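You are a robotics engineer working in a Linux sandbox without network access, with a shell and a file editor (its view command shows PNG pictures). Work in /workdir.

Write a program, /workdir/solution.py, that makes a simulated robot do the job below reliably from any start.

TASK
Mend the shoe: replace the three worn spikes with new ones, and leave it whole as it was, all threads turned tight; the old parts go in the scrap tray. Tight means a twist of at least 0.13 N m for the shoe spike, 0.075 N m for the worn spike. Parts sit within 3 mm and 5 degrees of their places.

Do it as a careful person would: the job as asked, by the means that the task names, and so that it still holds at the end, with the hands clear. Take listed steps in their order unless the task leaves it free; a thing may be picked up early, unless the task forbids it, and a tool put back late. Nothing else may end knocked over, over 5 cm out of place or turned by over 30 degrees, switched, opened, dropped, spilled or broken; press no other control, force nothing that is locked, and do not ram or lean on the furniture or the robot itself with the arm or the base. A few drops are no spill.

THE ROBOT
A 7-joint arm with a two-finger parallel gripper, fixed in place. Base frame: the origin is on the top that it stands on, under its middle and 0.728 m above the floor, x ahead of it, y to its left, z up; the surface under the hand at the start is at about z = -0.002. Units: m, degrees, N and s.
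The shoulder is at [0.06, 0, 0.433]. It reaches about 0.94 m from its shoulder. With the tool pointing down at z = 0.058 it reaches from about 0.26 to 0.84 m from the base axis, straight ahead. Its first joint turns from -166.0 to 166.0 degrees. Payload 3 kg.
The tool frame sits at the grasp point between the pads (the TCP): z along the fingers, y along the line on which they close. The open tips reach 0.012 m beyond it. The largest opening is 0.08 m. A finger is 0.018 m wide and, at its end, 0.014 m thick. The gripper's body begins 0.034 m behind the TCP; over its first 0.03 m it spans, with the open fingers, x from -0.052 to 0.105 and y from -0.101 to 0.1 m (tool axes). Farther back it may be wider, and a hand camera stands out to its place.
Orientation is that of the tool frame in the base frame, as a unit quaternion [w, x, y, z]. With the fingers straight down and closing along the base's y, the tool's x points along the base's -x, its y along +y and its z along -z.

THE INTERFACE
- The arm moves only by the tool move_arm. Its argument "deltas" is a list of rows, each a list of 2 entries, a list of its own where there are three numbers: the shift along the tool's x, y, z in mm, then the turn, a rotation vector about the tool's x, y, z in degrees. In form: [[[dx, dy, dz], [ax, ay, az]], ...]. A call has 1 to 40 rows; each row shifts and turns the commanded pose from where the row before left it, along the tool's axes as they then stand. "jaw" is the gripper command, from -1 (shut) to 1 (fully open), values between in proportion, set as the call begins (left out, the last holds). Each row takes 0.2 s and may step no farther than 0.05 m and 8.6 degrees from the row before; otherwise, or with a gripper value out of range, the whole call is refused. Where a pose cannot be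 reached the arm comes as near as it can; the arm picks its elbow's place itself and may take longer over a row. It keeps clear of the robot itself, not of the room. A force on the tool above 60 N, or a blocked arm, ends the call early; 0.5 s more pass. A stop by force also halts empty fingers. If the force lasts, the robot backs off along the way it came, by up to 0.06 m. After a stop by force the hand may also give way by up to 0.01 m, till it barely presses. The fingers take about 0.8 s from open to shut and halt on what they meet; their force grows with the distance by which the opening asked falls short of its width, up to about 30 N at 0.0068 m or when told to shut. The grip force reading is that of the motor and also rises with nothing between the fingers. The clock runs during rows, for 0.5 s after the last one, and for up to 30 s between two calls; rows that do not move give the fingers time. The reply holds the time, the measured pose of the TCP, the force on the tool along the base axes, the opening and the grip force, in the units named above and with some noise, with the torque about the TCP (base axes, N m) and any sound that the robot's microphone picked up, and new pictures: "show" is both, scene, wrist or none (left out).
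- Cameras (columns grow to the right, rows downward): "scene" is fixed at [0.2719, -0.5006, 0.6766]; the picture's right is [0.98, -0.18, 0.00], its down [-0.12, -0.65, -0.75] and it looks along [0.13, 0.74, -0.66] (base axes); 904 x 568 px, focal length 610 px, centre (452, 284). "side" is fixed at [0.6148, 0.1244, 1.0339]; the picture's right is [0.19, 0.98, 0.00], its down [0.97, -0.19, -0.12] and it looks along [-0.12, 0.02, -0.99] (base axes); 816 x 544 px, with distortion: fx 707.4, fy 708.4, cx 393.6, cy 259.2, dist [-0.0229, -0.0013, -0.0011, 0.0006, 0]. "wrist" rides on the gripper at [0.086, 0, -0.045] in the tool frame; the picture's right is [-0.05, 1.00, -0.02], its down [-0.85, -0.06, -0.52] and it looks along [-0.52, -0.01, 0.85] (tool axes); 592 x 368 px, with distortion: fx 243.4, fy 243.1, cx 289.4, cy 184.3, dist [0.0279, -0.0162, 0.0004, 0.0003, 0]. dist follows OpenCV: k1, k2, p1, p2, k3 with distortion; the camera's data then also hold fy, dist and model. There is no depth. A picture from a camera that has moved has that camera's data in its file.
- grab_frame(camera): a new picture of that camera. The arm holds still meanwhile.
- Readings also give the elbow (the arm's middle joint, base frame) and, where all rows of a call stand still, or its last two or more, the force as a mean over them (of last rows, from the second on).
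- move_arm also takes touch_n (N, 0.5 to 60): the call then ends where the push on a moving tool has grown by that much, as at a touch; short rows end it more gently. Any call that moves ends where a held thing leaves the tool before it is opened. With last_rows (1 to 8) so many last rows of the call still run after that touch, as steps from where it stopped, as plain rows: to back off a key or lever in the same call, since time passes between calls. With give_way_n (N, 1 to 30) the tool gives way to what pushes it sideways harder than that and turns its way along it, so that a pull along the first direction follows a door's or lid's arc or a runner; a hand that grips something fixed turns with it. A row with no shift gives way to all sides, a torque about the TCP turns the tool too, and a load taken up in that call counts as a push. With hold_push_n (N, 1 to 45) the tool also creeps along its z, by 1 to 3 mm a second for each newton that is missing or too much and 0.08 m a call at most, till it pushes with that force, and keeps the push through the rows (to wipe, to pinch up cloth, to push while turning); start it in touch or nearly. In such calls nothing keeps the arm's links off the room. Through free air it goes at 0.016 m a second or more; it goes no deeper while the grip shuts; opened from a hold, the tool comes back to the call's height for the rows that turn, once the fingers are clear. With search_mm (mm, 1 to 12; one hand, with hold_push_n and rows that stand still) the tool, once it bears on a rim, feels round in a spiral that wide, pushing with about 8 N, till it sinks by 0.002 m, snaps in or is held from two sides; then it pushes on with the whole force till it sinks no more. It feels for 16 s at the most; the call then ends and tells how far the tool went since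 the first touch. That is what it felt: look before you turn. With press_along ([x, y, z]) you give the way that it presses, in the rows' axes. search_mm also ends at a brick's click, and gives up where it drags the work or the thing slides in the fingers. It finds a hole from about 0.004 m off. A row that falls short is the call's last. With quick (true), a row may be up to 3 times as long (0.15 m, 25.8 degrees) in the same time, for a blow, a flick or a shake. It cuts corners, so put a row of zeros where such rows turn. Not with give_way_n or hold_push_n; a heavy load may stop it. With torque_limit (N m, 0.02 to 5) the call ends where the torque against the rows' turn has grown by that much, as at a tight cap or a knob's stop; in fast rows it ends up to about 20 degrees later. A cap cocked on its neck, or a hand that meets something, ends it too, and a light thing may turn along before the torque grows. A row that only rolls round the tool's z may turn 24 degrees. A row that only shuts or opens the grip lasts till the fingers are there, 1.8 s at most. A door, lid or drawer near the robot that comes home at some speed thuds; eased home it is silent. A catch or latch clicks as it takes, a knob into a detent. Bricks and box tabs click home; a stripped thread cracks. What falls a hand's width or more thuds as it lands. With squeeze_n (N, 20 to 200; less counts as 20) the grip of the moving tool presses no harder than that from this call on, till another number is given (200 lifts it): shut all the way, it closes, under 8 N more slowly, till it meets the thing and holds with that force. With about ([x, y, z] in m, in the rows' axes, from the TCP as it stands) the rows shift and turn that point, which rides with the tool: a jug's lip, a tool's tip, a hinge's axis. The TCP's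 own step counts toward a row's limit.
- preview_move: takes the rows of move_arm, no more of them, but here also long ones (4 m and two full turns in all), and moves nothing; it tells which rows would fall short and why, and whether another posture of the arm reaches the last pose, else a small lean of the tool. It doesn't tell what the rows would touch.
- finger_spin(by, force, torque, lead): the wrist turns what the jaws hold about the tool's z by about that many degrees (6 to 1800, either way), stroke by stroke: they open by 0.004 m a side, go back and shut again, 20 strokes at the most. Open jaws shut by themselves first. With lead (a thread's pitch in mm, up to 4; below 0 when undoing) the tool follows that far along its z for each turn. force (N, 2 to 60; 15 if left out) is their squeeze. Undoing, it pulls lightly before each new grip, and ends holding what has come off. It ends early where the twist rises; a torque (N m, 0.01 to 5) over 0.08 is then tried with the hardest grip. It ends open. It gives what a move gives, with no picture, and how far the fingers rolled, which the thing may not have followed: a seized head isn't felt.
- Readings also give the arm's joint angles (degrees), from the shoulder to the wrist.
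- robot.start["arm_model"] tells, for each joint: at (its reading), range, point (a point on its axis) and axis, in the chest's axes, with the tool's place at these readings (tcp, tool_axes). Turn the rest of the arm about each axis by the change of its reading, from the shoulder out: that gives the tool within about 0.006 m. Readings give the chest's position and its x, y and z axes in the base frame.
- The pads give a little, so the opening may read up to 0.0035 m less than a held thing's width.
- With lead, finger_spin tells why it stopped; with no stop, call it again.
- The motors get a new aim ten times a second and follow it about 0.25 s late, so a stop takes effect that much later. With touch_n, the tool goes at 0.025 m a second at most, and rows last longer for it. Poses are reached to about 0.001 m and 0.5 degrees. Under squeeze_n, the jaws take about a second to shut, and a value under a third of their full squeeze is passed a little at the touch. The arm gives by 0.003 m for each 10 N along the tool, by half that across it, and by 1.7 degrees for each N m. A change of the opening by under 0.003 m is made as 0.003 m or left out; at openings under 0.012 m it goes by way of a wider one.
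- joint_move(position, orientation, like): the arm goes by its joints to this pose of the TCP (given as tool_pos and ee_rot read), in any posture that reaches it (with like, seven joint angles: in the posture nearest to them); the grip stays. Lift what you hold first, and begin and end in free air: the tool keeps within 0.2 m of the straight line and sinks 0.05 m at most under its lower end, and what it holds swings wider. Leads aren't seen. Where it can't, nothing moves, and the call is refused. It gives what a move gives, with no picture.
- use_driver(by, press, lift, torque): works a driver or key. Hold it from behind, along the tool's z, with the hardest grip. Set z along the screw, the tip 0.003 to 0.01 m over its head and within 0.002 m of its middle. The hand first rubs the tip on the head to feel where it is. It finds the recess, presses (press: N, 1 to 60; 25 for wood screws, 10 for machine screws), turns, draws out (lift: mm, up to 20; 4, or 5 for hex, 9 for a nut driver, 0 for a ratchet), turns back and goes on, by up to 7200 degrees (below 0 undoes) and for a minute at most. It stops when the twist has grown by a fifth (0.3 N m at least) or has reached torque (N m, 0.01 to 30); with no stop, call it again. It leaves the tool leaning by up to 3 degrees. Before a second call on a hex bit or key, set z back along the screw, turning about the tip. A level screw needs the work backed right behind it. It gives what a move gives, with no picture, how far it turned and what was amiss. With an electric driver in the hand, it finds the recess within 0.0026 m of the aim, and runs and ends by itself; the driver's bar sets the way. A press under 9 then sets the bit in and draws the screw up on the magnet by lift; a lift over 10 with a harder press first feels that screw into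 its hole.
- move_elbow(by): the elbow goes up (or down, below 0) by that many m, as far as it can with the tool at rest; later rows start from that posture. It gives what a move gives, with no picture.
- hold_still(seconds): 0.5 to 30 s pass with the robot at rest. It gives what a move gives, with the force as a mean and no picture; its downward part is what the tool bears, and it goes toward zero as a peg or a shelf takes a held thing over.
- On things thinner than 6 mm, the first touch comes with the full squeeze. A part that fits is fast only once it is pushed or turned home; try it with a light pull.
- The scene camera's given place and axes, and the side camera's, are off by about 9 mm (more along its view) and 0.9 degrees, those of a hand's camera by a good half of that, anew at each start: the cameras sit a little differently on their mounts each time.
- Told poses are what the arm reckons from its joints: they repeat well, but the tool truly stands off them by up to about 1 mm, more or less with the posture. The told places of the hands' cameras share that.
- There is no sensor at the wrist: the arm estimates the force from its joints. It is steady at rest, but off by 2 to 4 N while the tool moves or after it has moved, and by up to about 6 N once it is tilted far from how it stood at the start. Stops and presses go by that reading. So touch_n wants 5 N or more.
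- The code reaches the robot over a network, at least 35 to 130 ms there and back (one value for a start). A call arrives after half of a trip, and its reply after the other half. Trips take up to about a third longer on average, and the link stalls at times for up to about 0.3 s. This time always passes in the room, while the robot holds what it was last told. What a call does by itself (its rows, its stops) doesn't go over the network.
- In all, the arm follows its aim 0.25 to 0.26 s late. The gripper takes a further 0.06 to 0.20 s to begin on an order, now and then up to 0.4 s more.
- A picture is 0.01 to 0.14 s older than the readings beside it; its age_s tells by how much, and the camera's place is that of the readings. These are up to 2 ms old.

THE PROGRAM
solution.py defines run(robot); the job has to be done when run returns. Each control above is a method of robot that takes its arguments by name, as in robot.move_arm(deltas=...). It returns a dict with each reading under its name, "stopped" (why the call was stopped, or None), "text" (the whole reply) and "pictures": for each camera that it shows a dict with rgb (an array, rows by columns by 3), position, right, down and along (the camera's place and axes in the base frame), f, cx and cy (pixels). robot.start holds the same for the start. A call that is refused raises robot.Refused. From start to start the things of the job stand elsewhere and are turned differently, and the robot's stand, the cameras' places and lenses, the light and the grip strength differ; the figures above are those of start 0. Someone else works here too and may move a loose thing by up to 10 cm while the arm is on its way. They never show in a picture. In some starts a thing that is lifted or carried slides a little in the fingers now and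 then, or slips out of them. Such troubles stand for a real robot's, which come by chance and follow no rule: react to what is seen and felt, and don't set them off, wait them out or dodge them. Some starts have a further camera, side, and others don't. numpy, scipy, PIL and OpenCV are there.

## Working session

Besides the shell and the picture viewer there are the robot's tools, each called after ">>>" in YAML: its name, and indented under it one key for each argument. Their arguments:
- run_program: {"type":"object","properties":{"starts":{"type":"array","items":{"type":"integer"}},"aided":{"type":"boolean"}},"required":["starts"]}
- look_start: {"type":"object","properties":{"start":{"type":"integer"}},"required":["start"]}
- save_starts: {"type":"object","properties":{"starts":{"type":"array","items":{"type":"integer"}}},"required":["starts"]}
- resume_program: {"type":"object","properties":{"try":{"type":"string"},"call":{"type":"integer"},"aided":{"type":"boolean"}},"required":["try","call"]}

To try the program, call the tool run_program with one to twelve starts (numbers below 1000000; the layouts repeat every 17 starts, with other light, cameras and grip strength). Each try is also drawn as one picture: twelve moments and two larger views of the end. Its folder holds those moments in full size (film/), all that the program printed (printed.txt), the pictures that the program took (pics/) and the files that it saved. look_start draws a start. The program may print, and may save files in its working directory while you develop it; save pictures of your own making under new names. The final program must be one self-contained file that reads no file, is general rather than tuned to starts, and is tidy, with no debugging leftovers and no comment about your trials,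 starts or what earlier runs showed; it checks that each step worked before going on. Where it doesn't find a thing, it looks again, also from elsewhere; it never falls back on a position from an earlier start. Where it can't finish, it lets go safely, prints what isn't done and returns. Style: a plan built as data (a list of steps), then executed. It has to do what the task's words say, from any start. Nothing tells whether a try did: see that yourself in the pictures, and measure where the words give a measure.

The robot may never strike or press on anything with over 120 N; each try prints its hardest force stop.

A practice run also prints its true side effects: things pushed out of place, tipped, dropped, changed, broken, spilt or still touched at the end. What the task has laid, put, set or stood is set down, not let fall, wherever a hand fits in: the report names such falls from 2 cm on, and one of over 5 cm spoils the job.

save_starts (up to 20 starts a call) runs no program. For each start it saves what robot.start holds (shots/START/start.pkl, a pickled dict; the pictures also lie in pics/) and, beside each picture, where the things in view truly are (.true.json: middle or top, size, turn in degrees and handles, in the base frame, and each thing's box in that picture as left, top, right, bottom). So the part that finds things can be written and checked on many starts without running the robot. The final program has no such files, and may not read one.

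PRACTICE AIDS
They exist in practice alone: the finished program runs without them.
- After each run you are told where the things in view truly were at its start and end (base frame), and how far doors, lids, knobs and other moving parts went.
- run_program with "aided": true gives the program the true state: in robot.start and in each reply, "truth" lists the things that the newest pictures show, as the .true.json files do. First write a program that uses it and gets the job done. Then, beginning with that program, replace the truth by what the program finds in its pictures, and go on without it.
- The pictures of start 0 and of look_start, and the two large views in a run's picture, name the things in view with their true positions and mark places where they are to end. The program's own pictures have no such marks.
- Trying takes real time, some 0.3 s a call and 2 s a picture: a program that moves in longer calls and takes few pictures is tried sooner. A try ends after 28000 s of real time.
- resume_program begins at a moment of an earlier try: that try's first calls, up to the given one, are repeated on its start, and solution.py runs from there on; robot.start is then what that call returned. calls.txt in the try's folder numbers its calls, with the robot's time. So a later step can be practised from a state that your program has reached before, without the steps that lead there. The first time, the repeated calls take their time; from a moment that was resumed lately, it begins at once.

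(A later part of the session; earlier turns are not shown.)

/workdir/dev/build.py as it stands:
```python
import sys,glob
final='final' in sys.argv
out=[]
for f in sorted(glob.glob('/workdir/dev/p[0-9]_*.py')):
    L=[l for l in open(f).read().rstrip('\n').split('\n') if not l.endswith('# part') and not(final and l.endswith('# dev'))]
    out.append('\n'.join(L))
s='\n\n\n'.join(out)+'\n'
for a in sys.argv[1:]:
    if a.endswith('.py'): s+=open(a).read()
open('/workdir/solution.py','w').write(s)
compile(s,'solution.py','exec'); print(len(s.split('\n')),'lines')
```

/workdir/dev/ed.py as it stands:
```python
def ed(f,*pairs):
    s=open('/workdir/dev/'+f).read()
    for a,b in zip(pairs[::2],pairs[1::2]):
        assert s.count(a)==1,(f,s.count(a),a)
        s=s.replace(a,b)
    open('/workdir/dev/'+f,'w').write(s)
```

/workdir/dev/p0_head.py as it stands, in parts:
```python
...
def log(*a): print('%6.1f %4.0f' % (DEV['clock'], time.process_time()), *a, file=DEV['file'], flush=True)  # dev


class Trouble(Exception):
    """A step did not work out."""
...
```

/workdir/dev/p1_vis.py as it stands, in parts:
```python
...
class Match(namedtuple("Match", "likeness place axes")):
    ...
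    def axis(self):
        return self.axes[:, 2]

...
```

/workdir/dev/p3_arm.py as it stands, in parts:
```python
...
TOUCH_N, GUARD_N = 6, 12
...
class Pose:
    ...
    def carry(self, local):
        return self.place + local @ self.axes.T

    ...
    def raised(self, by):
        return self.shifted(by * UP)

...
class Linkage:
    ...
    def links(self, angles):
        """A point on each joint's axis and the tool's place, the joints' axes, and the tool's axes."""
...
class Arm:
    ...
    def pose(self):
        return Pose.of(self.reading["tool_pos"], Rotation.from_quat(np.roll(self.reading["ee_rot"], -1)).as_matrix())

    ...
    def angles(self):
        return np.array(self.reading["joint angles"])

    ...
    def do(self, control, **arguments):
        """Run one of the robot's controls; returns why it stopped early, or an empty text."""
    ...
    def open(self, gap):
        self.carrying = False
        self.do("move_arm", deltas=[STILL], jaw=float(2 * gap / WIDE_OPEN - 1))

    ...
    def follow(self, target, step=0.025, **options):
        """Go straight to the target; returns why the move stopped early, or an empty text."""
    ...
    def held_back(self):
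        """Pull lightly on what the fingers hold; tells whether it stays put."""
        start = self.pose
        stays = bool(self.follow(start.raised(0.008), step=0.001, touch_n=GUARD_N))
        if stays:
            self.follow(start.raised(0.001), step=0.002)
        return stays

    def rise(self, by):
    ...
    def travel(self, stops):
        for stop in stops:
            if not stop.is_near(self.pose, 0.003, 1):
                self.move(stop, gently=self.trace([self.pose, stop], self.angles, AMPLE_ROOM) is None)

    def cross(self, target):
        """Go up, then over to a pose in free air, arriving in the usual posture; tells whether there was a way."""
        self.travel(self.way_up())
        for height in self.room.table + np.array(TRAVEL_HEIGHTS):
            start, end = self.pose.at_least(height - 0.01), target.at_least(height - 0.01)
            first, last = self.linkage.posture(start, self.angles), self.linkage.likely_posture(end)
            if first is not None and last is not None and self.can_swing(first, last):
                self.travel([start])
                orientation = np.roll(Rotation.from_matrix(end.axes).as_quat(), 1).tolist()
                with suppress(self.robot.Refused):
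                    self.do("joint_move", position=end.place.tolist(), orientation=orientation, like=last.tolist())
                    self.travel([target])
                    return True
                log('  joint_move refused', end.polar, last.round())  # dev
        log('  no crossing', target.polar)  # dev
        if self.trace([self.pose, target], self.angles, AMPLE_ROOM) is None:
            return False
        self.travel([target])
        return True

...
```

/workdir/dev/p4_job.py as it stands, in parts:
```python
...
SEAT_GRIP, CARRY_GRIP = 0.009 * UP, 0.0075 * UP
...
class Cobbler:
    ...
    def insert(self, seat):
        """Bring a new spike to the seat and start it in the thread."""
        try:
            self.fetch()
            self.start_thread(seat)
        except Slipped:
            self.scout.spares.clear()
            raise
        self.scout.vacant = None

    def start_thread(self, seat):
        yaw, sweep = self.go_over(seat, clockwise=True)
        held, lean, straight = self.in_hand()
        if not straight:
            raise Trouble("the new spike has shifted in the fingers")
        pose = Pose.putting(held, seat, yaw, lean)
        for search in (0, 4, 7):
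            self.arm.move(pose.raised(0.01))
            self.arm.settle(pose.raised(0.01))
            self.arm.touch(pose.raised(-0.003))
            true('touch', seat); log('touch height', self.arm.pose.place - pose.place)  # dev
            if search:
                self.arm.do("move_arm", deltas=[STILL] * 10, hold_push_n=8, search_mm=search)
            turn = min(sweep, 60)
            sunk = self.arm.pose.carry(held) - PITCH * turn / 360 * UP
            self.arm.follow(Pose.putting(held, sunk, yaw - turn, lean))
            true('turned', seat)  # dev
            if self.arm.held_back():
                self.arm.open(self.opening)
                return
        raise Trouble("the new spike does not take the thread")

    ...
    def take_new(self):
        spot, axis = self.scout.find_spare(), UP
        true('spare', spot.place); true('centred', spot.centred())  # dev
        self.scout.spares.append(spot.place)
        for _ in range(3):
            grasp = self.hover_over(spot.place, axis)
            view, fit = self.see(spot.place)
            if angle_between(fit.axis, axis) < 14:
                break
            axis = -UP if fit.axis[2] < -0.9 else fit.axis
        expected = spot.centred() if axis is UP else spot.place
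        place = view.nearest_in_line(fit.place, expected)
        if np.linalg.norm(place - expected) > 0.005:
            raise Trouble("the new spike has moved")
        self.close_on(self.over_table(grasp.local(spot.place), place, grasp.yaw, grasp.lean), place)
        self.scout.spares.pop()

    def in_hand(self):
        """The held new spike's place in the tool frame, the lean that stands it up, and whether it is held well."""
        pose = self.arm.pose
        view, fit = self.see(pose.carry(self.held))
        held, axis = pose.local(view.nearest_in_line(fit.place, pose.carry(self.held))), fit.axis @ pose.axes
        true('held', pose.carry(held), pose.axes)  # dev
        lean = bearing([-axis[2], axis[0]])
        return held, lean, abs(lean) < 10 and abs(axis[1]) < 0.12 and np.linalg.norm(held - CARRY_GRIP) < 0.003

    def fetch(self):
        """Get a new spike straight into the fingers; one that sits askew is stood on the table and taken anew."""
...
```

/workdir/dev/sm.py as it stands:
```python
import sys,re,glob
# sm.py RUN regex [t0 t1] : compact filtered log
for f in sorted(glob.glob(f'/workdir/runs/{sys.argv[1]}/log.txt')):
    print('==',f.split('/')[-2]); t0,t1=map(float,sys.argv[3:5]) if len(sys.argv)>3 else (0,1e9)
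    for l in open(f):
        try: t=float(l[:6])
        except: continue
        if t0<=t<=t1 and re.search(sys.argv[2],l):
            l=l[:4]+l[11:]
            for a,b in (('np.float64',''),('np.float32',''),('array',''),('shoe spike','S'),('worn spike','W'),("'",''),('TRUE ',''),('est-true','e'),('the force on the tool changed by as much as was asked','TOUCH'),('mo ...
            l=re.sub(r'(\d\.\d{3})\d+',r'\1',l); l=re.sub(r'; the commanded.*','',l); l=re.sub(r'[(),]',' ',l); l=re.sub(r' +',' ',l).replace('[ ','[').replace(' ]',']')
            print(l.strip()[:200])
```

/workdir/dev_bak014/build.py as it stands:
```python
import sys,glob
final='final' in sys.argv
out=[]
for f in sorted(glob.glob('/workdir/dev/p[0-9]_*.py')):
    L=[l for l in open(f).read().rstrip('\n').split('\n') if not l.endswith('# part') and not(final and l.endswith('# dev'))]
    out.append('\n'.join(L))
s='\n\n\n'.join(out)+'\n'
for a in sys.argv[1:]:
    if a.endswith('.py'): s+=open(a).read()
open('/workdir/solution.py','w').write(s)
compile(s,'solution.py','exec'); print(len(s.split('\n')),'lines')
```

```bash
cd /workdir/dev; cat > /tmp/e.py <<'E'
from ed import ed
ed('p3_arm.py','''                orientation = np.roll(Rotation.from_matrix(end.axes).as_quat(), 1).tolist()
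                with suppress(self.robot.Refused):
                    self.do("joint_move", position=end.place.tolist(), orientation=orientation, like=last.tolist())
                    self.travel([target])
                    return True
''','''                if self.swing(last):
                    self.travel([target])
                    return True
''','''    def cross(self, target):''','''    def turn_joints(self, angles):
        points, _, axes = self.linkage.links(angles)
        orientation = np.roll(Rotation.from_matrix(axes).as_quat(), 1)
        with suppress(self.robot.Refused):
            self.do("joint_move", position=points[7].tolist(), orientation=orientation.tolist(), like=angles.tolist())
            return True
        log('  swing refused', self.angles.round(), angles.round())  # dev
        return False

    def swing(self, last):
        """Turn the joints evenly to the given angles, in parts if the whole is refused; tells whether it worked."""
        for parts in (1, 4, 9):
            taken = [self.turn_joints(angles) for angles in np.linspace(self.angles, last, parts + 1)[1:]]
            if taken[-1]:
                return True
        return False

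    def cross(self, target):''',
'''        stays = bool(self.follow(start.raised(0.008), step=0.001, touch_n=GUARD_N))
        if stays:
            self.follow(start.raised(0.001), step=0.002)
        return stays
''','''        for _ in range(3):
            if self.follow(start.raised(0.008), step=0.001, touch_n=GUARD_N):
                break
            if self.pose.place[2] > start.place[2] + 0.006:
                return False
        self.follow(start.raised(0.001), step=0.002)
        return True
''')
ed('p4_job.py','abs(axis[1]) < 0.12','abs(axis[1]) < 0.16',
'''        try:
            self.fetch()
            self.start_thread(seat)
        except Slipped:
            self.scout.spares.clear()
            raise
        self.scout.vacant = None
''','''        try:
            if not self.is_threaded(seat):
                self.fetch()
                self.start_thread(seat)
        except Slipped:
            self.scout.spares.clear()
            raise
        self.arm.open(self.opening)
        self.scout.vacant = None

    def is_threaded(self, seat):
        at_seat = np.linalg.norm(self.arm.pose.carry(CARRY_GRIP) - seat) < 0.01
        return self.arm.carrying and at_seat and self.arm.held_back()
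''','''            if self.arm.held_back():
                self.arm.open(self.opening)
                return
        raise Trouble("the new spike does not take''','''            if self.is_threaded(seat):
                return
        raise Trouble("the new spike does not take''')
E
PYTHONPATH=. python /tmp/e.py; python build.py; python sm.py '018_start1[126]' 'touch height|turned|\{9 touch|deltas.: 9, .touch' | cut -c1-150 | head -40
```

```text
1582 lines
== 018_start11
330 touch height [-0.000 -0.000 0.003]
333 turned S [0.221 0.367 0.155] e [0.3 -0.4 -3.2] tilt 0 yaw 33.0 0.026
334 ! {9 touch_n: 12} [0.221 0.367 0.165] [50. -2. 0.] 0.023 [1.6 0.4 1.7] 0.13 [70 11 -2 156 9 12 -57] stopped in row 6: TOUCH
602 touch height [-0.000 -0.000 0.004]
604 turned S [0.358 0.429 0.155] e [0.3 -0.4 -3.7] tilt 0 yaw 57.0 0.026
606 ! {9 touch_n: 12} [0.358 0.428 0.166] [50. -2. -0.] 0.023 [0.4 0.9 1.5] 0.2 [66 24 -9 133 14 22 -61] stopped in row 5: TOUCH
812 touch height [-0. -0.000 0.004]
815 turned S [0.415 0.433 0.156] e [-0.6 0.2 -4.9] tilt 1 yaw 111.0 0.026
817 . {9 touch_n: 12} [0.415 0.433 0.176] [50. -3. 0.] 0.023 [2.0 -0.6 -1.0] 0.11 [56 26 -5 126 11 26 -59]
820 . {9 touch_n: 12} [0.415 0.433 0.171] [110. -3. 0.] 0.023 [1.6 0.0 -1.2] 0.15 [46 27 5 124 1 30 -112]
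822 touch height [-0.000 -0.000 0.004]
830 turned S [0.414 0.433 0.155] e [0.4 0.2 -3.9] tilt 0 yaw 109.0 0.026
832 ! {9 touch_n: 12} [0.414 0.432 0.166] [50. -3. -0.] 0.023 [-0.9 2.5 -0.5] 0.23 [57 27 -6 126 12 25 -60] stopped in row 6: TOUCH
== 018_start12
314 touch height [-0.000 0.000 0.004]
316 turned S [0.457 0.346 0.145] e [0.4 -1.2 -4.] tilt 0 yaw 126.0 0.023
318 ! {9 touch_n: 12} [0.457 0.345 0.156] [50. -3. 0.] 0.021 [-2.4 0.2 2.5] 0.16 [47 26 -5 132 12 22 -60] stopped in row 7: TOUCH
536 touch height [0.000 -0. 0.005]
538 turned S [0.281 0.348 0.145] e [0.1 -0.6 -3.9] tilt 0 yaw -148.0 0.023
540 ! {9 touch_n: 12} [0.281 0.346 0.155] [50. -1. 0.] 0.021 [-1.8 1.0 2.3] 0.26 [66 14 -6 153 13 12 -60] stopped in row 6: TOUCH
827 touch height [-0.000 0.000 0.005]
830 turned S [0.503 0.316 0.145] e [-0.3 -1.1 -3.9] tilt 0 yaw -82.0 0.023
832 ! {9 touch_n: 12} [0.502 0.315 0.156] [50. -1. 0.] 0.021 [-1.5 1.3 0.4] 0.12 [43 27 -7 128 9 25 -57] stopped in row 7: TOUCH
== 018_start16
323 touch height [0. -0.000 0.005]
325 turned S [0.56 0.217 0.149] e [-1. -1.3 -5.3] tilt 1 yaw -50.0 0.024
328 . {9 touch_n: 12} [0.558 0.214 0.168] [50. -1. -0.] 0.021 [-1.7 -1.2 1.0] -0.2 [33 26 -9 129 11 26 -59]
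332 touch height [0.001 0.000 0.004]
339 turned S [0.56 0.217 0.147] e [-1. -1.3 -3.3] tilt 0 yaw -50.0 0.024
341 ! {9 touch_n: 12} [0.559 0.215 0.158] [50. -1. 0.] 0.021 [-1.3 -2.6 1.7] -0.05 [32 27 -8 128 11 24 -59] stopped in row 8: TOUCH
546 touch height [0.001 0.000 0.004]
548 turned S [0.461 0.136 0.147] e [-1.5 -1.3 -3.1] tilt 0 yaw 140.0 0.024
550 ! {9 touch_n: 12} [0.460 0.135 0.158] [49. 3. -0.] 0.021 [-0.2 -1.1 1.4] 0.04 [34 15 -14 150 3 18 -50] stopped in row 6: TOUCH
770 touch height [0.000 0.001 0.004]
772 turned S [0.402 0.051 0.147] e [-1.2 -0.6 -3.] tilt 0 yaw 134.0 0.024
774 ! {9 touch_n: 12} [0.401 0.050 0.158] [50. -6. -0.] 0.021 [3.5 -1.2 -0.4] 0.01 [12 9 4 164 43 5 -85] stopped in row 5: TOUCH
```

```bash
cd /workdir/dev; sed -i 's/self.arm.pose.carry(CARRY_GRIP) - seat) < 0.01$/self.arm.pose.carry(CARRY_GRIP) - seat) < 0.012/' p4_job.py; python build.py
```

```text
1582 lines
```

>>> run_program:
  starts: [40,36,43,49,48,47,41,39,38,34,42,37]
  aided: true

```text
start 40: the program ran to its end; ended at 1071 s after 529 calls; force stops 0; side effects: none; picture: runs/024_start40/film.png
truly, at the start (base frame, m): shoe spike middle [0.199, 0.34, 0.141], turned -131.0 degrees; shoe spike middle [0.209, 0.396, 0.141], turned -131.0 degrees; shoe spike middle [0.073, 0.351, 0.0], turned -63.0 degrees; shoe spike middle [0.244, 0.433, 0.141], turned -131.0 degrees; shoe spike middle [0.034, 0.323, 0.0], turned -144.0 degrees; shoe spike middle [0.179, 0.266, 0.0], turned -146.0 degrees; shoe spike middle [0.369, 0.497, 0.141], turned -131.0 degrees; worn spike middle [0.331, 0.529, 0.141], turned -131.0 degrees; worn spike middle [0.253, 0.357, 0.141], turned -131.0 degrees; worn spike middle [0.285, 0.398, 0.141], turned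 -131.0 degrees; spike scrap top [0.414, 0.636, -0.004], turned -140.0 degrees
truly, at the end (base frame, m): shoe spike middle [0.199, 0.34, 0.141], turned -130.0 degrees; shoe spike middle [0.209, 0.396, 0.141], turned -130.0 degrees; shoe spike middle [0.253, 0.357, 0.141], turned 46.0 degrees; shoe spike middle [0.244, 0.433, 0.141], turned -129.0 degrees; shoe spike middle [0.331, 0.529, 0.141], turned 125.0 degrees; shoe spike middle [0.285, 0.398, 0.141], turned -78.0 degrees; shoe spike middle [0.369, 0.497, 0.141], turned -131.0 degrees; worn spike middle [0.413, 0.636, 0.004], turned 22.0 degrees; worn spike middle [0.439, 0.652, 0.004], turned 37.0 degrees; worn spike middle [0.399, 0.664, 0.004], turned -63.0 degrees; spike scrap top [0.415, 0.637, -0.004], turned -140.0 degrees; scrap tray middle [0.415, 0.637, 0.004], turned -140.0 degrees
The shoe is mended.
clock 1071 cpu 149 real 1259 pics 84

start 36: the program ran to its end; ended at 1033 s after 524 calls; force stops 0; side effects: none; picture: runs/024_start36/film.png
truly, at the start (base frame, m): shoe spike middle [0.353, -0.521, 0.131], turned -84.0 degrees; shoe spike middle [0.552, -0.647, 0.003], turned -140.0 degrees; shoe spike middle [0.375, -0.475, 0.131], turned -84.0 degrees; shoe spike middle [0.319, -0.434, 0.131], turned -84.0 degrees; shoe spike middle [0.084, -0.332, 0.003], turned 27.0 degrees; shoe spike middle [0.308, -0.318, 0.131], turned -84.0 degrees; shoe spike middle [0.274, -0.565, 0.003], turned 101.0 degrees; worn spike middle [0.322, -0.481, 0.131], turned -84.0 degrees; worn spike middle [0.367, -0.429, 0.131], turned -84.0 degrees; worn spike middle [0.352, -0.313, 0.131], turned -84.0 degrees; spike scrap top [0.407, -0.219, 0.0], turned -105.0 degrees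; scrap tray middle [0.407, -0.219, 0.007], turned -105.0 degrees
truly, at the end (base frame, m): 
The shoe is mended.
clock 1032 cpu 146 real 1222 pics 87

start 43: the program ran to its end; ended at 1069 s after 535 calls; force stops 0; side effects: none; picture: runs/024_start43/film.png
truly, at the start (base frame, m): shoe spike middle [0.228, 0.308, 0.14], turned -131.0 degrees; shoe spike middle [0.237, 0.362, 0.14], turned -131.0 degrees; shoe spike middle [0.281, 0.325, 0.14], turned -131.0 degrees; shoe spike middle [0.272, 0.4, 0.14], turned -131.0 degrees; shoe spike middle [0.295, 0.221, 0.001], turned -165.0 degrees; shoe spike middle [0.081, 0.409, 0.001], turned 96.0 degrees; shoe spike middle [0.404, 0.36, 0.001], turned -178.0 degrees; worn spike middle [0.313, 0.365, 0.14], turned -131.0 degrees; worn spike middle [0.356, 0.495, 0.14], turned -131.0 degrees; worn spike middle [0.394, 0.463, 0.14], turned -131.0 degrees; spike scrap top [0.539, 0.604, -0.003], turned -144.0 degrees; spike block middle [0.148, 0.161, 0.0], turned 96.0 degrees
truly, at the end (base frame, m): shoe spike middle [0.228, 0.308, 0.14], turned -127.0 degrees; shoe spike middle [0.237, 0.362, 0.14], turned -129.0 degrees; shoe spike middle [0.281, 0.325, 0.14], turned -127.0 degrees; shoe spike middle [0.272, 0.4, 0.14], turned -129.0 degrees; shoe spike middle [0.356, 0.495, 0.14], turned -142.0 degrees; shoe spike middle [0.394, 0.463, 0.14], turned 121.0 degrees; shoe spike middle [0.313, 0.365, 0.14], turned 163.0 degrees; worn spike middle [0.514, 0.591, 0.005], turned -143.0 degrees; worn spike middle [0.554, 0.579, 0.005], turned -59.0 degrees; worn spike middle [0.539, 0.606, 0.005], turned -96.0 degrees; spike scrap top [0.539, 0.604, -0.003], turned -144.0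 degrees; spike block middle [0.148, 0.161, 0.0], turned 96.0 degrees
The shoe is mended.
clock 1069 cpu 144 real 1280 pics 87

start 49: the program ran to its end; ended at 948 s after 456 calls; force stops 0; side effects: none; picture: runs/024_start49/film.png
truly, at the start (base frame, m): shoe spike middle [0.466, 0.228, 0.13], turned -5.0 degrees; shoe spike middle [0.614, 0.29, 0.004], turned 137.0 degrees; shoe spike middle [0.397, 0.103, 0.004], turned -128.0 degrees; shoe spike middle [0.376, 0.212, 0.13], turned -5.0 degrees; shoe spike middle [0.646, 0.147, 0.004], turned -140.0 degrees; shoe spike middle [0.261, 0.225, 0.13], turned -5.0 degrees; shoe spike middle [0.265, 0.269, 0.13], turned -5.0 degrees; worn spike middle [0.38, 0.26, 0.13], turned -5.0 degrees; worn spike middle [0.421, 0.206, 0.13], turned -5.0 degrees; worn spike middle [0.426, 0.258, 0.13], turned -5.0 degrees; spike scrap top [0.279, 0.106, 0.001], turned -104.0 degrees; scrap tray middle [0.279, 0.106, 0.008], turned -104.0 degrees
truly, at the end (base frame, m): shoe spike middle [0.466, 0.228, 0.13], turned -2.0 degrees; shoe spike middle [0.38, 0.26, 0.13], turned -145.0 degrees; shoe spike middle [0.426, 0.258, 0.13], turned -71.0 degrees; shoe spike middle [0.376, 0.212, 0.13], turned -3.0 degrees; shoe spike middle [0.421, 0.206, 0.13], turned 10.0 degrees; shoe spike middle [0.261, 0.225, 0.13], turned -3.0 degrees; shoe spike middle [0.265, 0.269, 0.13], turned -1.0 degrees; worn spike middle [0.279, 0.08, 0.008], turned 40.0 degrees; worn spike middle [0.292, 0.13, 0.008], turned 47.0 degrees; worn spike middle [0.279, 0.107, 0.008], turned 21.0 degrees; spike scrap top [0.28, 0.106, 0.001], turned -104.0 degrees; scrap tray middle [0.28, 0.106, 0.008], turned -104.0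 degrees; spike block middle [0.613, 0.337, 0.02], turned 157.0 degrees
The shoe is mended.
clock 948 cpu 133 real 1136 pics 71

start 48: the program ran to its end; ended at 730 s after 434 calls; force stops 0; side effects: spike is still touched; picture: runs/024_start48/film.png
truly, at the start (base frame, m): shoe spike middle [0.243, 0.699, 0.004], turned -81.0 degrees; shoe spike middle [0.24, 0.388, 0.132], turned -134.0 degrees; shoe spike middle [0.278, 0.35, 0.132], turned -134.0 degrees; shoe spike middle [0.274, 0.42, 0.132], turned -134.0 degrees; shoe spike middle [0.171, 0.309, 0.004], turned -179.0 degrees; shoe spike middle [0.289, 0.272, 0.004], turned 39.0 degrees; shoe spike middle [0.391, 0.472, 0.132], turned -134.0 degrees; worn spike middle [0.228, 0.338, 0.132], turned -134.0 degrees; worn spike middle [0.358, 0.503, 0.132], turned -134.0 degrees; worn spike middle [0.31, 0.386, 0.132], turned -134.0 degrees; spike scrap top [0.5, 0.627, 0.001], turned -134.0 degrees; spike block middle [0.114, 0.22, 0.003], turned -80.0 degrees
truly, at the end (base frame, m): shoe spike middle [0.3, 0.585, 0.004], turned 92.0 degrees; shoe spike middle [0.24, 0.388, 0.132], turned -134.0 degrees; shoe spike middle [0.278, 0.35, 0.132], turned -134.0 degrees; shoe spike middle [0.274, 0.42, 0.132], turned -134.0 degrees; shoe spike middle [0.149, 0.327, 0.197], turned -180.0 degrees; shoe spike middle [0.358, 0.503, 0.133], turned 144.0 degrees; shoe spike middle [0.391, 0.472, 0.132], turned -134.0 degrees; worn spike middle [0.228, 0.338, 0.132], turned -134.0 degrees; worn spike middle [0.501, 0.629, 0.007], turned 144.0 degrees; worn spike middle [0.487, 0.605, 0.007], turned -103.0 degrees; spike scrap top [0.5, 0.627, 0.001], turned -134.0 degrees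; spike block middle [0.114, 0.22, 0.003], turned -80.0 degrees
^^^^^^^^^^^^^^^^^^^^^^^^^^^^^^^
AssertionError: dev cut-off

clock 730 cpu 164 real 1080 pics 86

start 47: the program ran to its end; ended at 1051 s after 529 calls; force stops 0; side effects: none; picture: runs/024_start47/film.png
truly, at the start (base frame, m): shoe spike middle [0.548, 0.431, 0.146], turned 6.0 degrees; shoe spike middle [0.654, 0.554, 0.004], turned 105.0 degrees; shoe spike middle [0.437, 0.543, 0.004], turned 154.0 degrees; shoe spike middle [0.452, 0.393, 0.146], turned 6.0 degrees; shoe spike middle [0.446, 0.447, 0.146], turned 6.0 degrees; shoe spike middle [0.323, 0.381, 0.146], turned 6.0 degrees; shoe spike middle [0.479, 0.598, 0.004], turned 64.0 degrees; worn spike middle [0.504, 0.397, 0.146], turned 6.0 degrees; worn spike middle [0.498, 0.455, 0.146], turned 6.0 degrees; worn spike middle [0.318, 0.431, 0.146], turned 6.0 degrees; spike scrap top [0.132, 0.414, 0.001], turned 22.0 degrees
truly, at the end (base frame, m): shoe spike middle [0.548, 0.431, 0.146], turned 9.0 degrees; shoe spike middle [0.498, 0.455, 0.146], turned -69.0 degrees; shoe spike middle [0.504, 0.397, 0.146], turned 6.0 degrees; shoe spike middle [0.452, 0.393, 0.146], turned 9.0 degrees; shoe spike middle [0.446, 0.447, 0.146], turned 9.0 degrees; shoe spike middle [0.323, 0.381, 0.146], turned 9.0 degrees; shoe spike middle [0.318, 0.431, 0.146], turned 140.0 degrees; worn spike middle [0.147, 0.389, 0.009], turned 95.0 degrees; worn spike middle [0.157, 0.43, 0.009], turned -4.0 degrees; worn spike middle [0.131, 0.415, 0.009], turned 62.0 degrees; spike scrap top [0.132, 0.414, 0.001], turned 22.0 degrees; spike block middle [0.66, 0.376, 0.022], turned 147.0 degrees; scrap tray middle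 [0.132, 0.414, 0.009], turned 22.0 degrees
The shoe is mended.
clock 1050 cpu 126 real 1231 pics 85

start 41: the program ran to its end; ended at 1057 s after 555 calls; force stops 0; side effects: none; picture: runs/024_start41/film.png
truly, at the start (base frame, m): shoe spike middle [0.246, 0.323, 0.143], turned -95.0 degrees; shoe spike middle [0.472, 0.207, 0.005], turned 99.0 degrees; shoe spike middle [0.278, 0.367, 0.143], turned -95.0 degrees; shoe spike middle [0.116, 0.418, 0.005], turned -137.0 degrees; shoe spike middle [0.507, 0.406, 0.005], turned -71.0 degrees; shoe spike middle [0.24, 0.548, 0.143], turned -95.0 degrees; shoe spike middle [0.289, 0.544, 0.143], turned -95.0 degrees; worn spike middle [0.28, 0.418, 0.143], turned -95.0 degrees; worn spike middle [0.228, 0.423, 0.143], turned -95.0 degrees; worn spike middle [0.221, 0.372, 0.143], turned -95.0 degrees; spike scrap top [0.261, 0.722, 0.002], turned -61.0 degrees; spike block middle [0.234, 0.12, 0.005], turned -19.0 degrees
truly, at the end (base frame, m): shoe spike middle [0.246, 0.323, 0.143], turned -94.0 degrees; shoe spike middle [0.221, 0.372, 0.143], turned 126.0 degrees; shoe spike middle [0.278, 0.367, 0.143], turned -92.0 degrees; shoe spike middle [0.228, 0.423, 0.143], turned -12.0 degrees; shoe spike middle [0.28, 0.418, 0.143], turned -22.0 degrees; shoe spike middle [0.24, 0.548, 0.143], turned -93.0 degrees; shoe spike middle [0.289, 0.544, 0.143], turned -92.0 degrees; worn spike middle [0.275, 0.699, 0.009], turned -18.0 degrees; worn spike middle [0.261, 0.725, 0.009], turned -38.0 degrees; worn spike middle [0.286, 0.738, 0.009], turned -113.0 degrees; spike scrap top [0.261, 0.722, 0.002], turned -61.0 degrees; scrap tray middle [0.261, 0.722, 0.009], turned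 -61.0 degrees
The shoe is mended.
clock 1057 cpu 170 real 1274 pics 93

start 39: the program ran to its end; ended at 867 s after 465 calls; force stops 0; side effects: none; picture: runs/024_start39/film.png
truly, at the start (base frame, m): shoe spike middle [0.288, 0.354, 0.152], turned -97.0 degrees; shoe spike middle [0.264, 0.408, 0.152], turned -97.0 degrees; shoe spike middle [0.325, 0.401, 0.152], turned -97.0 degrees; shoe spike middle [0.413, 0.431, 0.003], turned -111.0 degrees; shoe spike middle [0.101, 0.506, 0.003], turned -155.0 degrees; shoe spike middle [0.429, 0.274, 0.003], turned 143.0 degrees; shoe spike middle [0.344, 0.592, 0.152], turned -97.0 degrees; worn spike middle [0.291, 0.598, 0.152], turned -97.0 degrees; worn spike middle [0.273, 0.463, 0.152], turned -97.0 degrees; worn spike middle [0.33, 0.456, 0.152], turned -97.0 degrees; spike scrap top [0.162, 0.654, -0.001], turned 134.0 degrees
truly, at the end (base frame, m): shoe spike middle [0.288, 0.354, 0.152], turned -95.0 degrees; shoe spike middle [0.264, 0.408, 0.152], turned -94.0 degrees; shoe spike middle [0.325, 0.401, 0.152], turned -94.0 degrees; shoe spike middle [0.291, 0.598, 0.152], turned -48.0 degrees; shoe spike middle [0.273, 0.463, 0.152], turned -26.0 degrees; shoe spike middle [0.33, 0.456, 0.152], turned -71.0 degrees; shoe spike middle [0.344, 0.592, 0.152], turned -95.0 degrees; worn spike middle [0.134, 0.64, 0.007], turned 99.0 degrees; worn spike middle [0.163, 0.656, 0.007], turned -149.0 degrees; worn spike middle [0.147, 0.683, 0.007], turned -140.0 degrees; spike scrap top [0.162, 0.656, -0.001], turned 134.0 degrees; scrap tray middle [0.162, 0.656, 0.007], turned 134.0 degrees
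The shoe is mended.
clock 867 cpu 145 real 1122 pics 80

start 38: the program ran to its end; ended at 1049 s after 596 calls; force stops 0; side effects: none; picture: runs/024_start38/film.png
truly, at the start (base frame, m): shoe spike middle [0.349, 0.378, 0.143], turned -84.0 degrees; shoe spike middle [0.455, 0.479, 0.0], turned 105.0 degrees; shoe spike middle [0.374, 0.43, 0.143], turned -84.0 degrees; shoe spike middle [0.312, 0.477, 0.143], turned -84.0 degrees; shoe spike middle [0.366, 0.482, 0.143], turned -84.0 degrees; shoe spike middle [0.212, 0.183, 0.0], turned -100.0 degrees; shoe spike middle [0.4, 0.186, 0.0], turned 1.0 degrees; worn spike middle [0.315, 0.424, 0.143], turned -84.0 degrees; worn spike middle [0.301, 0.608, 0.143], turned -84.0 degrees; worn spike middle [0.352, 0.613, 0.143], turned -84.0 degrees; spike scrap top [0.238, 0.791, -0.004], turned -122.0 degrees
truly, at the end (base frame, m): shoe spike middle [0.349, 0.378, 0.143], turned -82.0 degrees; shoe spike middle [0.301, 0.608, 0.143], turned 90.0 degrees; shoe spike middle [0.374, 0.43, 0.143], turned -83.0 degrees; shoe spike middle [0.312, 0.477, 0.143], turned -84.0 degrees; shoe spike middle [0.366, 0.482, 0.143], turned -84.0 degrees; shoe spike middle [0.352, 0.613, 0.143], turned 29.0 degrees; shoe spike middle [0.315, 0.424, 0.143], turned 106.0 degrees; worn spike middle [0.238, 0.793, 0.004], turned 177.0 degrees; worn spike middle [0.224, 0.768, 0.004], turned 157.0 degrees; worn spike middle [0.263, 0.809, 0.005], turned -21.0 degrees; spike scrap top [0.238, 0.792, -0.004], turned -122.0 degrees; spike block middle [0.34, 0.299, 0.0], turned -53.0 degrees; wine bottle middle [0.598, 0.213, 0.133], turned -97.0 degrees; ball sleeve middle [0.453, 0.693,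 0.064], turned 39.0 degrees
The shoe is mended.
clock 1048 cpu 170 real 1285 pics 102

start 34: the program ran to its end; ended at 995 s after 488 calls; force stops 0; side effects: none; picture: runs/024_start34/film.png
truly, at the start (base frame, m): shoe spike middle [0.456, 0.077, 0.126], turned -140.0 degrees; shoe spike middle [0.403, -0.151, 0.004], turned 35.0 degrees; shoe spike middle [0.503, 0.085, 0.126], turned -140.0 degrees; shoe spike middle [0.507, 0.15, 0.126], turned -140.0 degrees; shoe spike middle [0.536, 0.115, 0.126], turned -140.0 degrees; shoe spike middle [0.329, 0.197, 0.004], turned -67.0 degrees; shoe spike middle [0.339, 0.119, 0.004], turned -105.0 degrees; worn spike middle [0.593, 0.22, 0.126], turned -140.0 degrees; worn spike middle [0.471, 0.123, 0.126], turned -140.0 degrees; worn spike middle [0.621, 0.187, 0.126], turned -140.0 degrees; spike scrap top [0.669, 0.345, 0.001], turned -130.0 degrees
truly, at the end (base frame, m): shoe spike middle [0.456, 0.077, 0.126], turned -138.0 degrees; shoe spike middle [0.593, 0.22, 0.126], turned 142.0 degrees; shoe spike middle [0.503, 0.085, 0.126], turned -138.0 degrees; shoe spike middle [0.507, 0.15, 0.126], turned -139.0 degrees; shoe spike middle [0.536, 0.115, 0.126], turned -136.0 degrees; shoe spike middle [0.621, 0.187, 0.126], turned -28.0 degrees; shoe spike middle [0.471, 0.123, 0.126], turned -25.0 degrees; worn spike middle [0.646, 0.332, 0.008], turned -112.0 degrees; worn spike middle [0.683, 0.368, 0.008], turned -89.0 degrees; worn spike middle [0.67, 0.345, 0.008], turned -48.0 degrees; spike scrap top [0.67, 0.345, 0.001], turned -130.0 degrees; spike block middle [0.379, -0.016, 0.004], turned -84.0 degrees; scrap tray middle [0.67, 0.345, 0.007], turned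 -130.0 degrees
The shoe is mended.
clock 994 cpu 149 real 1245 pics 77

start 42: the program ran to its end; ended at 1298 s after 727 calls; force stops 0; side effects: none; picture: runs/024_start42/film.png
truly, at the start (base frame, m): shoe spike middle [0.362, 0.359, 0.133], turned -90.0 degrees; shoe spike middle [0.335, 0.403, 0.133], turned -90.0 degrees; shoe spike middle [0.389, 0.403, 0.133], turned -90.0 degrees; shoe spike middle [0.337, 0.451, 0.133], turned -90.0 degrees; shoe spike middle [0.281, 0.503, 0.003], turned -108.0 degrees; shoe spike middle [0.251, 0.168, 0.003], turned 69.0 degrees; shoe spike middle [0.441, 0.14, 0.003], turned 180.0 degrees; worn spike middle [0.387, 0.451, 0.133], turned -90.0 degrees; worn spike middle [0.34, 0.571, 0.133], turned -90.0 degrees; worn spike middle [0.386, 0.57, 0.133], turned -90.0 degrees; spike scrap top [0.281, 0.74, -0.001], turned -83.0 degrees; spike block middle [0.377, 0.248, 0.002], turned 56.0 degrees
truly, at the end (base frame, m): shoe spike middle [0.362, 0.359, 0.133], turned -88.0 degrees; shoe spike middle [0.335, 0.403, 0.133], turned -88.0 degrees; shoe spike middle [0.389, 0.403, 0.133], turned -88.0 degrees; shoe spike middle [0.337, 0.451, 0.133], turned -88.0 degrees; shoe spike middle [0.047, 0.48, 0.003], turned 8.0 degrees; shoe spike middle [0.34, 0.571, 0.133], turned 127.0 degrees; shoe spike middle [0.386, 0.57, 0.133], turned -26.0 degrees; worn spike middle [0.254, 0.741, 0.006], turned -80.0 degrees; worn spike middle [0.283, 0.741, 0.006], turned -180.0 degrees; worn spike middle [0.282, 0.713, 0.006], turned -160.0 degrees; spike scrap top [0.281, 0.74, -0.001], turned -83.0 degrees; spike block middle [0.377, 0.248, 0.002], turned 56.0 degrees
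Not done: start new spike 3 in its thread; turn new spike 3 tight
clock 1298 cpu 216 real 1453 pics 135

start 37: the program ran to its end; ended at 1399 s after 857 calls; force stops 0; side effects: none; picture: runs/024_start37/film.png
truly, at the start (base frame, m): shoe spike middle [0.559, 0.289, 0.138], turned 6.0 degrees; shoe spike middle [0.443, 0.083, 0.003], turned -72.0 degrees; shoe spike middle [0.511, 0.312, 0.138], turned 6.0 degrees; shoe spike middle [0.705, 0.421, 0.003], turned -147.0 degrees; shoe spike middle [0.461, 0.305, 0.138], turned 6.0 degrees; shoe spike middle [0.511, 0.491, 0.003], turned 95.0 degrees; shoe spike middle [0.338, 0.289, 0.138], turned 6.0 degrees; worn spike middle [0.517, 0.257, 0.138], turned 6.0 degrees; worn spike middle [0.467, 0.253, 0.138], turned 6.0 degrees; worn spike middle [0.343, 0.242, 0.138], turned 6.0 degrees; spike scrap top [0.172, 0.314, 0.0], turned -30.0 degrees; lid middle [-0.101, 0.569, 0.187], turned -43.0 degrees; air freshener can middle [-0.101, 0.569, 0.094], turned -43.0 degrees; scrap tray middle [0.172, 0.314, 0.007], turned -30.0 degrees
truly, at the end (base frame, m): shoe spike middle [0.559, 0.289, 0.138], turned 9.0 degrees; shoe spike middle [0.343, 0.242, 0.138], turned 12.0 degrees; shoe spike middle [0.511, 0.312, 0.138], turned 7.0 degrees; shoe spike middle [0.467, 0.253, 0.138], turned -113.0 degrees; shoe spike middle [0.461, 0.305, 0.138], turned 7.0 degrees; shoe spike middle [0.535, 0.058, 0.003], turned 77.0 degrees; shoe spike middle [0.338, 0.289, 0.138], turned 9.0 degrees; worn spike middle [0.186, 0.339, 0.007], turned -133.0 degrees; worn spike middle [0.159, 0.29, 0.007], turned -143.0 degrees; worn spike middle [0.172, 0.314, 0.007], turned 88.0 degrees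; spike scrap top [0.172, 0.314, 0.0], turned -30.0 degrees; scrap tray middle [0.172, 0.314, 0.007], turned -30.0 degrees
Not done: start new spike 2 in its thread; turn new spike 2 tight
clock 1399 cpu 218 real 1670 pics 148
```

```bash
cd /workdir/dev; python sm.py '024_*' 'TROUBLE|leant|blocked|crack|refused|no crossing' | cut -c1-130 | uniq -s 5 -c | sed 's/^ *//; s/TROUBLE start new spike/T/; s/in its thread//' | head -70
```

```text
1 == 024_start34
1 == 024_start36
1 == 024_start37
7 550 T 2  the new spike has shifted in the fingers
1 1053 T 2  the new spike has shifted in the fingers
1 == 024_start38
1 326 T 1  the spike slipped out of the fingers
1 839 T 3  the new spike is not where it was expected
1 == 024_start39
1 == 024_start40
1 == 024_start41
1 583 T 2  the new spike is not where it was expected
1 == 024_start42
2 825 T 3  the new spike is not where it was expected
6 1014 T 3  the new spike is not where it was expected
1 == 024_start43
1 == 024_start47
1 == 024_start48
1 338 T 1  the spike slipped out of the fingers
1 713 no crossing [0.602 38.883 0.206 -19.946 0. 0.]
1 713 no crossing [0.602 38.939 0.206 -5.002 0. 0.]
1 713 no crossing [0.600 39.071 0.206 54.865 0. 0.]
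1 713 no crossing [0.601 38.944 0.206 -5.007 0. 0.]
1 713 no crossing [0.601 39.090 0.206 39.846 0. 0.]
1 713 no crossing [0.601 38.983 0.206 9.953 0. 0.]
1 713 no crossing [0.600 39.084 0.206 69.852 0. 0.]
1 713 no crossing [0.601 38.905 0.206 -19.968 0. 0.]
1 713 no crossing [0.602 38.994 0.206 9.942 0. 0.]
1 713 no crossing [0.6 38.721 0.206 -94.784 0. 0.]
1 713 no crossing [0.601 39.046 0.206 24.890 0. 0.]
1 713 no crossing [0.602 38.831 0.206 -34.894 0. 0.]
1 713 no crossing [0.601 39.049 0.206 39.887 0. 0.]
1 713 no crossing [0.599 39.088 0.206 84.849 0. 0.]
1 713 no crossing [0.601 38.868 0.206 -34.931 0. 0.]
1 713 T 2  the hand finds no way there
1 714 no crossing [0.602 38.891 0.206 -19.954 0. 0.]
1 714 no crossing [0.602 38.955 0.206 -5.018 0. 0.]
1 714 no crossing [0.601 39.126 0.206 39.810 0. 0.]
1 714 no crossing [0.600 39.107 0.206 54.829 0. 0.]
1 714 no crossing [0.601 38.961 0.206 -5.024 0. 0.]
1 714 no crossing [0.602 39.019 0.206 9.917 0. 0.]
1 714 no crossing [0.600 38.687 0.206 -94.750 0. 0.]
1 714 no crossing [0.602 39.077 0.206 24.859 0. 0.]
1 714 no crossing [0.601 39.008 0.206 9.929 0. 0.]
1 714 no crossing [0.600 39.119 0.206 69.817 0. 0.]
1 714 no crossing [0.601 38.913 0.206 -19.976 0. 0.]
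1 714 no crossing [0.602 38.829 0.206 -34.892 0. 0.]
1 714 no crossing [0.599 38.691 0.206 -109.754 0. 0.]
1 714 no crossing [0.601 39.083 0.206 39.853 0. 0.]
1 714 no crossing [0.599 39.119 0.206 84.817 0. 0.]
1 714 T 2  the hand finds no way there
1 717 no crossing [0.602 38.902 0.206 -19.965 0. 0.]
1 717 no crossing [0.602 38.964 0.206 -5.028 0. 0.]
1 717 no crossing [0.600 39.104 0.206 54.832 0. 0.]
1 717 no crossing [0.601 38.970 0.206 -5.033 0. 0.]
1 717 no crossing [0.601 39.125 0.206 39.811 0. 0.]
1 717 no crossing [0.601 39.014 0.206 9.922 0. 0.]
1 717 no crossing [0.600 39.113 0.206 69.823 0. 0.]
1 717 no crossing [0.601 38.924 0.206 -19.987 0. 0.]
1 717 no crossing [0.602 39.025 0.206 9.911 0. 0.]
1 717 no crossing [0.602 39.080 0.206 24.856 0. 0.]
1 717 no crossing [0.600 38.697 0.206 -94.760 0. 0.]
1 717 no crossing [0.602 38.842 0.206 -34.905 0. 0.]
1 717 no crossing [0.601 39.083 0.206 39.853 0. 0.]
1 717 no crossing [0.599 39.110 0.206 84.826 0. 0.]
1 717 no crossing [0.601 38.879 0.206 -34.942 0. 0.]
1 717 T 2  the hand finds no way there
1 720 no crossing [0.602 38.904 0.206 -19.968 0. 0.]
1 720 no crossing [0.602 38.967 0.206 -5.030 0. 0.]
1 720 no crossing [0.600 39.104 0.206 54.832 0. 0.]
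```

```bash
cd /workdir/dev; python sm.py 024_start48 '^(?!.*(picture|refused|crossing|go_over))' 660 713.2 | cut -c1-170 | head -32; python sm.py 024_start37 'see |match|TROUB' 535 720 | cut -c1-150;  python sm.py 024_start42 'see |match|TROUB|find_spare|ranked' 790 1030 | cut -c1-150
```

```text
== 024_start48
662 . {8} [0.161 0.319 0.224] [69. 18. -0.] 0.03 [0.8 0.0 1.1] 0.05 [79 -6 -3 162 -29 36 -40]
663 . {1} [0.162 0.318 0.224] [69. 18. 0.] 0.03 [0.6 -0.2 1.2] 0.06 [79 -6 -3 162 -29 36 -40]
665 . {8} [0.157 0.307 0.225] [126. 18. 0.] 0.03 [0.3 0.9 4.0] 0.01 [73 -12 -5 171 -59 17 -74]
666 . {1} [0.157 0.308 0.225] [126. 18. 0.] 0.03 [0.2 0.9 4.0] 0.01 [73 -12 -5 171 -59 17 -74]
666 find_spare [0.169 0.309 0.004] [[0.170 0.309 0.005] 5 [0.300 0.587 0.000] 4]
666 spare S [0.171 0.309 0.004] e [-0.8 0.3 -0.9] tilt 0 yaw -179.0 0.022
666 centred S [0.171 0.309 0.004] e [-0.9 0.5 -1.1] tilt 0 yaw -179.0 0.022
674 . {1 jaw: -0.24} [0.157 0.308 0.225] [126. 18. 0.] 0.03 [0.2 1.1 4.1] 0.0 [73 -12 -5 171 -59 17 -74]
677 . {1 jaw: 1.0} [0.157 0.308 0.225] [126. 18. 0.] 0.08 [0.2 1.0 4.2] 0.02 [73 -12 -5 171 -59 17 -74]
677 ranked 45.4 [0.147 0.319 0.013] [166. 20. 0.] room 0.009
677 ranked 47.3 [0.147 0.319 0.013] [166. 15. 0.] room 0.008
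684 . joint_move {position: [0.05 0.37 0.21] orientation: [0.0 0.86 0.5 -0.0] like: [91.13 0.0 -0.0 160.72 0.0 19.27 -149.27]} [0.052 0.375 0.206] [149. -0. 0.] 0.08 [1.2
686 . {3} [0.052 0.375 0.207] [149. 15. -0.] 0.08 [0.1 1.2 1.7] 0.05 [92 1 -10 162 -62 6 -96]
694 . {9 touch_n: 12} [0.148 0.319 0.043] [166. 15. 0.] 0.08 [1.2 0.6 2.4] 0.03 [57 36 10 142 -152 14 -25]
695 . {1} [0.148 0.319 0.043] [166. 15. 0.] 0.08 [1.1 0.7 2.4] 0.03 [57 36 10 142 -152 14 -25]
695 see 0.982 off [3.2 -0.6 -3.2] in line [-0.1 0. -0.1] axis [0.372 -0.005 -0.928]
695 match S [0.171 0.309 0.004] e [2.9 -1.4 -2.4] tilt 0 yaw -179.0 0.022
698 . {1 touch_n: 12} [0.147 0.320 0.027] [166. 15. 0.] 0.08 [1.0 -0.5 3.0] 0.19 [56 39 10 141 -152 16 -25]
699 . {1 touch_n: 12} [0.148 0.319 0.012] [166. 15. 0.] 0.08 [1.2 1.2 3.4] 0.06 [56 42 11 140 -153 18 -24]
700 . {1} [0.148 0.319 0.013] [166. 15. 0.] 0.08 [0.7 1.0 2.2] 0.07 [56 41 11 140 -153 18 -24]
701 . {1 jaw: -1} [0.148 0.319 0.013] [166. 15. 0.] 0.020 [0.7 1.1 2.2] 0.08 [56 41 11 140 -153 18 -24]
703 . {2 touch_n: 12} [0.147 0.320 0.043] [166. 15. -0.] 0.020 [1.0 1.0 2.6] -0.02 [57 36 10 142 -153 14 -24]
704 . {1} [0.147 0.320 0.043] [166. 15. -0.] 0.020 [0.8 1.3 2.5] -0.04 [57 36 10 142 -153 14 -24]
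704 see 0.972 off [0.5 -0.2 -0.8] in line [-0.2 -0.2 -0.3] axis [0.311 -0.035 -0.949]
704 match S [0.149 0.322 0.033] e [-0.2 -1. -0.5] tilt 3 yaw -179.0 0.022
704 held S [0.149 0.322 0.033] e [-0.9 -1.1 -0.] tilt 3 yaw -179.0 0.022
704 ranked 2.8 [0.528 0.378 0.013] [-20. 20. 0.] room 0.025
709 . {4 touch_n: 12} [0.147 0.32 0.132] [166. 0. 0.] 0.020 [1.8 -0.7 2.8] 0.04 [100 30 -36 140 -131 -22 -38]
== 024_start37
536 see 0.983 off [1.7 0.4 -2.2] in line [-0.2 0.2 -0.2] axis [0.079 0.025 -0.996]
536 match S [0.511 0.491 0.003] e [2.1 -0.4 -0.9] tilt 0 yaw 95.0 0.023
543 see 0.977 off [-1.9 0.1 1.9] in line [0.2 0.3 0.4] axis [0.068 -0.005 -0.997]
543 match S [0.512 0.492 0.033] e [-1. -0.1 1.6] tilt 0 yaw 95.0 0.023
550 see 0.849 off [1. 0.5 -2.4] in line [-0.8 0.4 -1.1] axis [0.576 -0.074 -0.814]
550 match S [0.516 0.257 0.168] e [1.9 0.1 -2.4] tilt 0 yaw 162.0 0.023
550 TROUBLE start new spike 2 in its thread the new spike has shifted in the fingers
552 see 0.85 off [0.9 0.5 -2.2] in line [-0.7 0.3 -1.] axis [0.579 -0.070 -0.811]
552 match S [0.517 0.257 0.168] e [1. 0.7 -2.3] tilt 0 yaw 162.0 0.023
605 see 0.971 off [1.3 0.6 -3.5] in line [-1.1 0.5 -1.] axis [0.090 0.006 -0.995]
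605 match S [0.599 -0.005 0.003] e [1.3 0.3 -0.4] tilt 0 yaw 75.0 0.023
612 see 0.984 off [0.5 -0.4 -1.] in line [-0.3 -0.4 -0.5] axis [0.009 0.007 -0.999]
612 match S [0.599 -0.005 0.032] e [0.5 -0.3 -0.6] tilt 0 yaw 75.0 0.023
620 see 0.847 off [1.8 0. -2.2] in line [-0.4 -0.1 -0.6] axis [0.311 -0.340 -0.887]
620 match S [0.517 0.256 0.169] e [1.8 -0.6 -1.9] tilt 0 yaw -170.0 0.023
620 TROUBLE start new spike 2 in its thread the new spike has shifted in the fingers
621 see 0.845 off [1.8 0.2 -2.7] in line [-0.6 0. -0.9] axis [0.308 -0.344 -0.886]
621 match S [0.517 0.256 0.169] e [2.1 -0.6 -2.2] tilt 0 yaw -170.0 0.023
674 see 0.956 off [1. 0.8 -3.] in line [-1. 0.7 -0.9] axis [-0.362 0.243 -0.899]
674 match S [0.715 0.08 0.003] e [0.5 0.6 -0.7] tilt 28 yaw 116.0 0.023
679 see 0.986 off [0.8 0. -3.] in line [-1.1 -0.1 -1.3] axis [0.052 -0.04 -0.997]
679 match S [0.715 0.08 0.003] e [-0.5 -0.4 -1.1] tilt 28 yaw 116.0 0.023
685 see 0.981 off [1.3 -0.5 -0.7] in line [0.1 -0.6 0.1] axis [-0.029 -0.084 -0.996]
685 match S [0.716 0.08 0.034] e [-0.9 -0.3 -0.3] tilt 29 yaw 116.0 0.023
694 see 0.828 off [1.5 0.1 -2.] in line [-0.4 -0.1 -0.6] axis [0.056 -0.267 -0.961]
694 match S [0.518 0.255 0.167] e [-0. -0.6 -1.1] tilt 6 yaw -174.0 0.023
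694 TROUBLE start new spike 2 in its thread the new spike has shifted in the fingers
695 see 0.823 off [1.7 -0. -1.9] in line [-0.3 -0.2 -0.5] axis [0.062 -0.272 -0.960]
695 match S [0.518 0.255 0.167] e [0.1 -0.6 -1.3] tilt 6 yaw -174.0 0.023
== 024_start42
804 see 0.812 off [1.9 0.2 0.2] in line [1.1 0.2 1.1] axis [-0.235 0.012 -0.971]
804 match S [0.281 0.503 0.003] e [1.4 0. 1.2] tilt 0 yaw -108.0 0.022
806 ranked 41.7 [0.278 0.502 0.013] [-70. -25. 0.] room 0.009
825 see 0.787 off [1.8 0.1 0.3] in line [1.1 0.1 1.1] axis [-0.213 -0.009 -0.976]
825 match S [0.281 0.503 0.003] e [1.3 -0.1 1.4] tilt 0 yaw -108.0 0.022
825 TROUBLE start new spike 3 in its thread the new spike is not where it was expected
855 find_spare [0.281 0.502 0.004] [[0.281 0.502 0.005] 6]
862 ranked 44.3 [0.278 0.502 0.013] [-65. -25. 0.] room 0.01
881 see 0.815 off [1.6 -0.8 3.4] in line [2.6 -0.8 2.3] axis [-0.999 -0.000 0.022]
881 match S [0.281 0.503 0.003] e [1.1 -1.1 4.1] tilt 0 yaw -108.0 0.022
882 ranked 77.5 [0.278 0.502 0.013] [-65. -25. 0.] room 0.01
902 see 0.842 off [2.8 -0.8 2.3] in line [2.7 -0.8 2.4] axis [-0.999 -0.025 -0.013]
902 match S [0.281 0.503 0.003] e [2.3 -1.1 3.] tilt 0 yaw -108.0 0.022
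910 see 0.959 off [-4.4 0.2 -1.5] in line [-1.6 0.3 -3.] axis [-0.437 -0. -0.899]
910 match S [0.282 0.501 0.032] e [-2.3 0.5 0.5] tilt 0 yaw -108.0 0.022
910 ranked 5.9 [0.048 0.477 0.014] [25. -20. 0.] room 0.025
960 find_spare [0.047 0.479 0.006] [[0.047 0.479 0.004] 6]
967 ranked 0.0 [0.047 0.479 0.012] [25. 0. 0.] room 0.025
975 see 0.787 off [0.2 0.2 0.9] in line [0.5 0.2 0.6] axis [0.194 0.032 -0.980]
975 match S [0.047 0.48 0.003] e [0.8 0. 1.8] tilt 0 yaw 8.0 0.022
975 TROUBLE start new spike 3 in its thread the new spike is not where it was expected
999 find_spare [0.047 0.479 0.004] [[0.047 0.479 0.004] 6]
1006 ranked 0.0 [0.047 0.479 0.012] [25. 0. 0.] room 0.025
1014 see 0.794 off [1.1 0.5 0.8] in line [0.8 0.5 1.] axis [0.209 0.043 -0.976]
1014 match S [0.047 0.48 0.003] e [1.5 0.3 1.5] tilt 0 yaw 8.0 0.022
1014 TROUBLE start new spike 3 in its thread the new spike is not where it was expected
```

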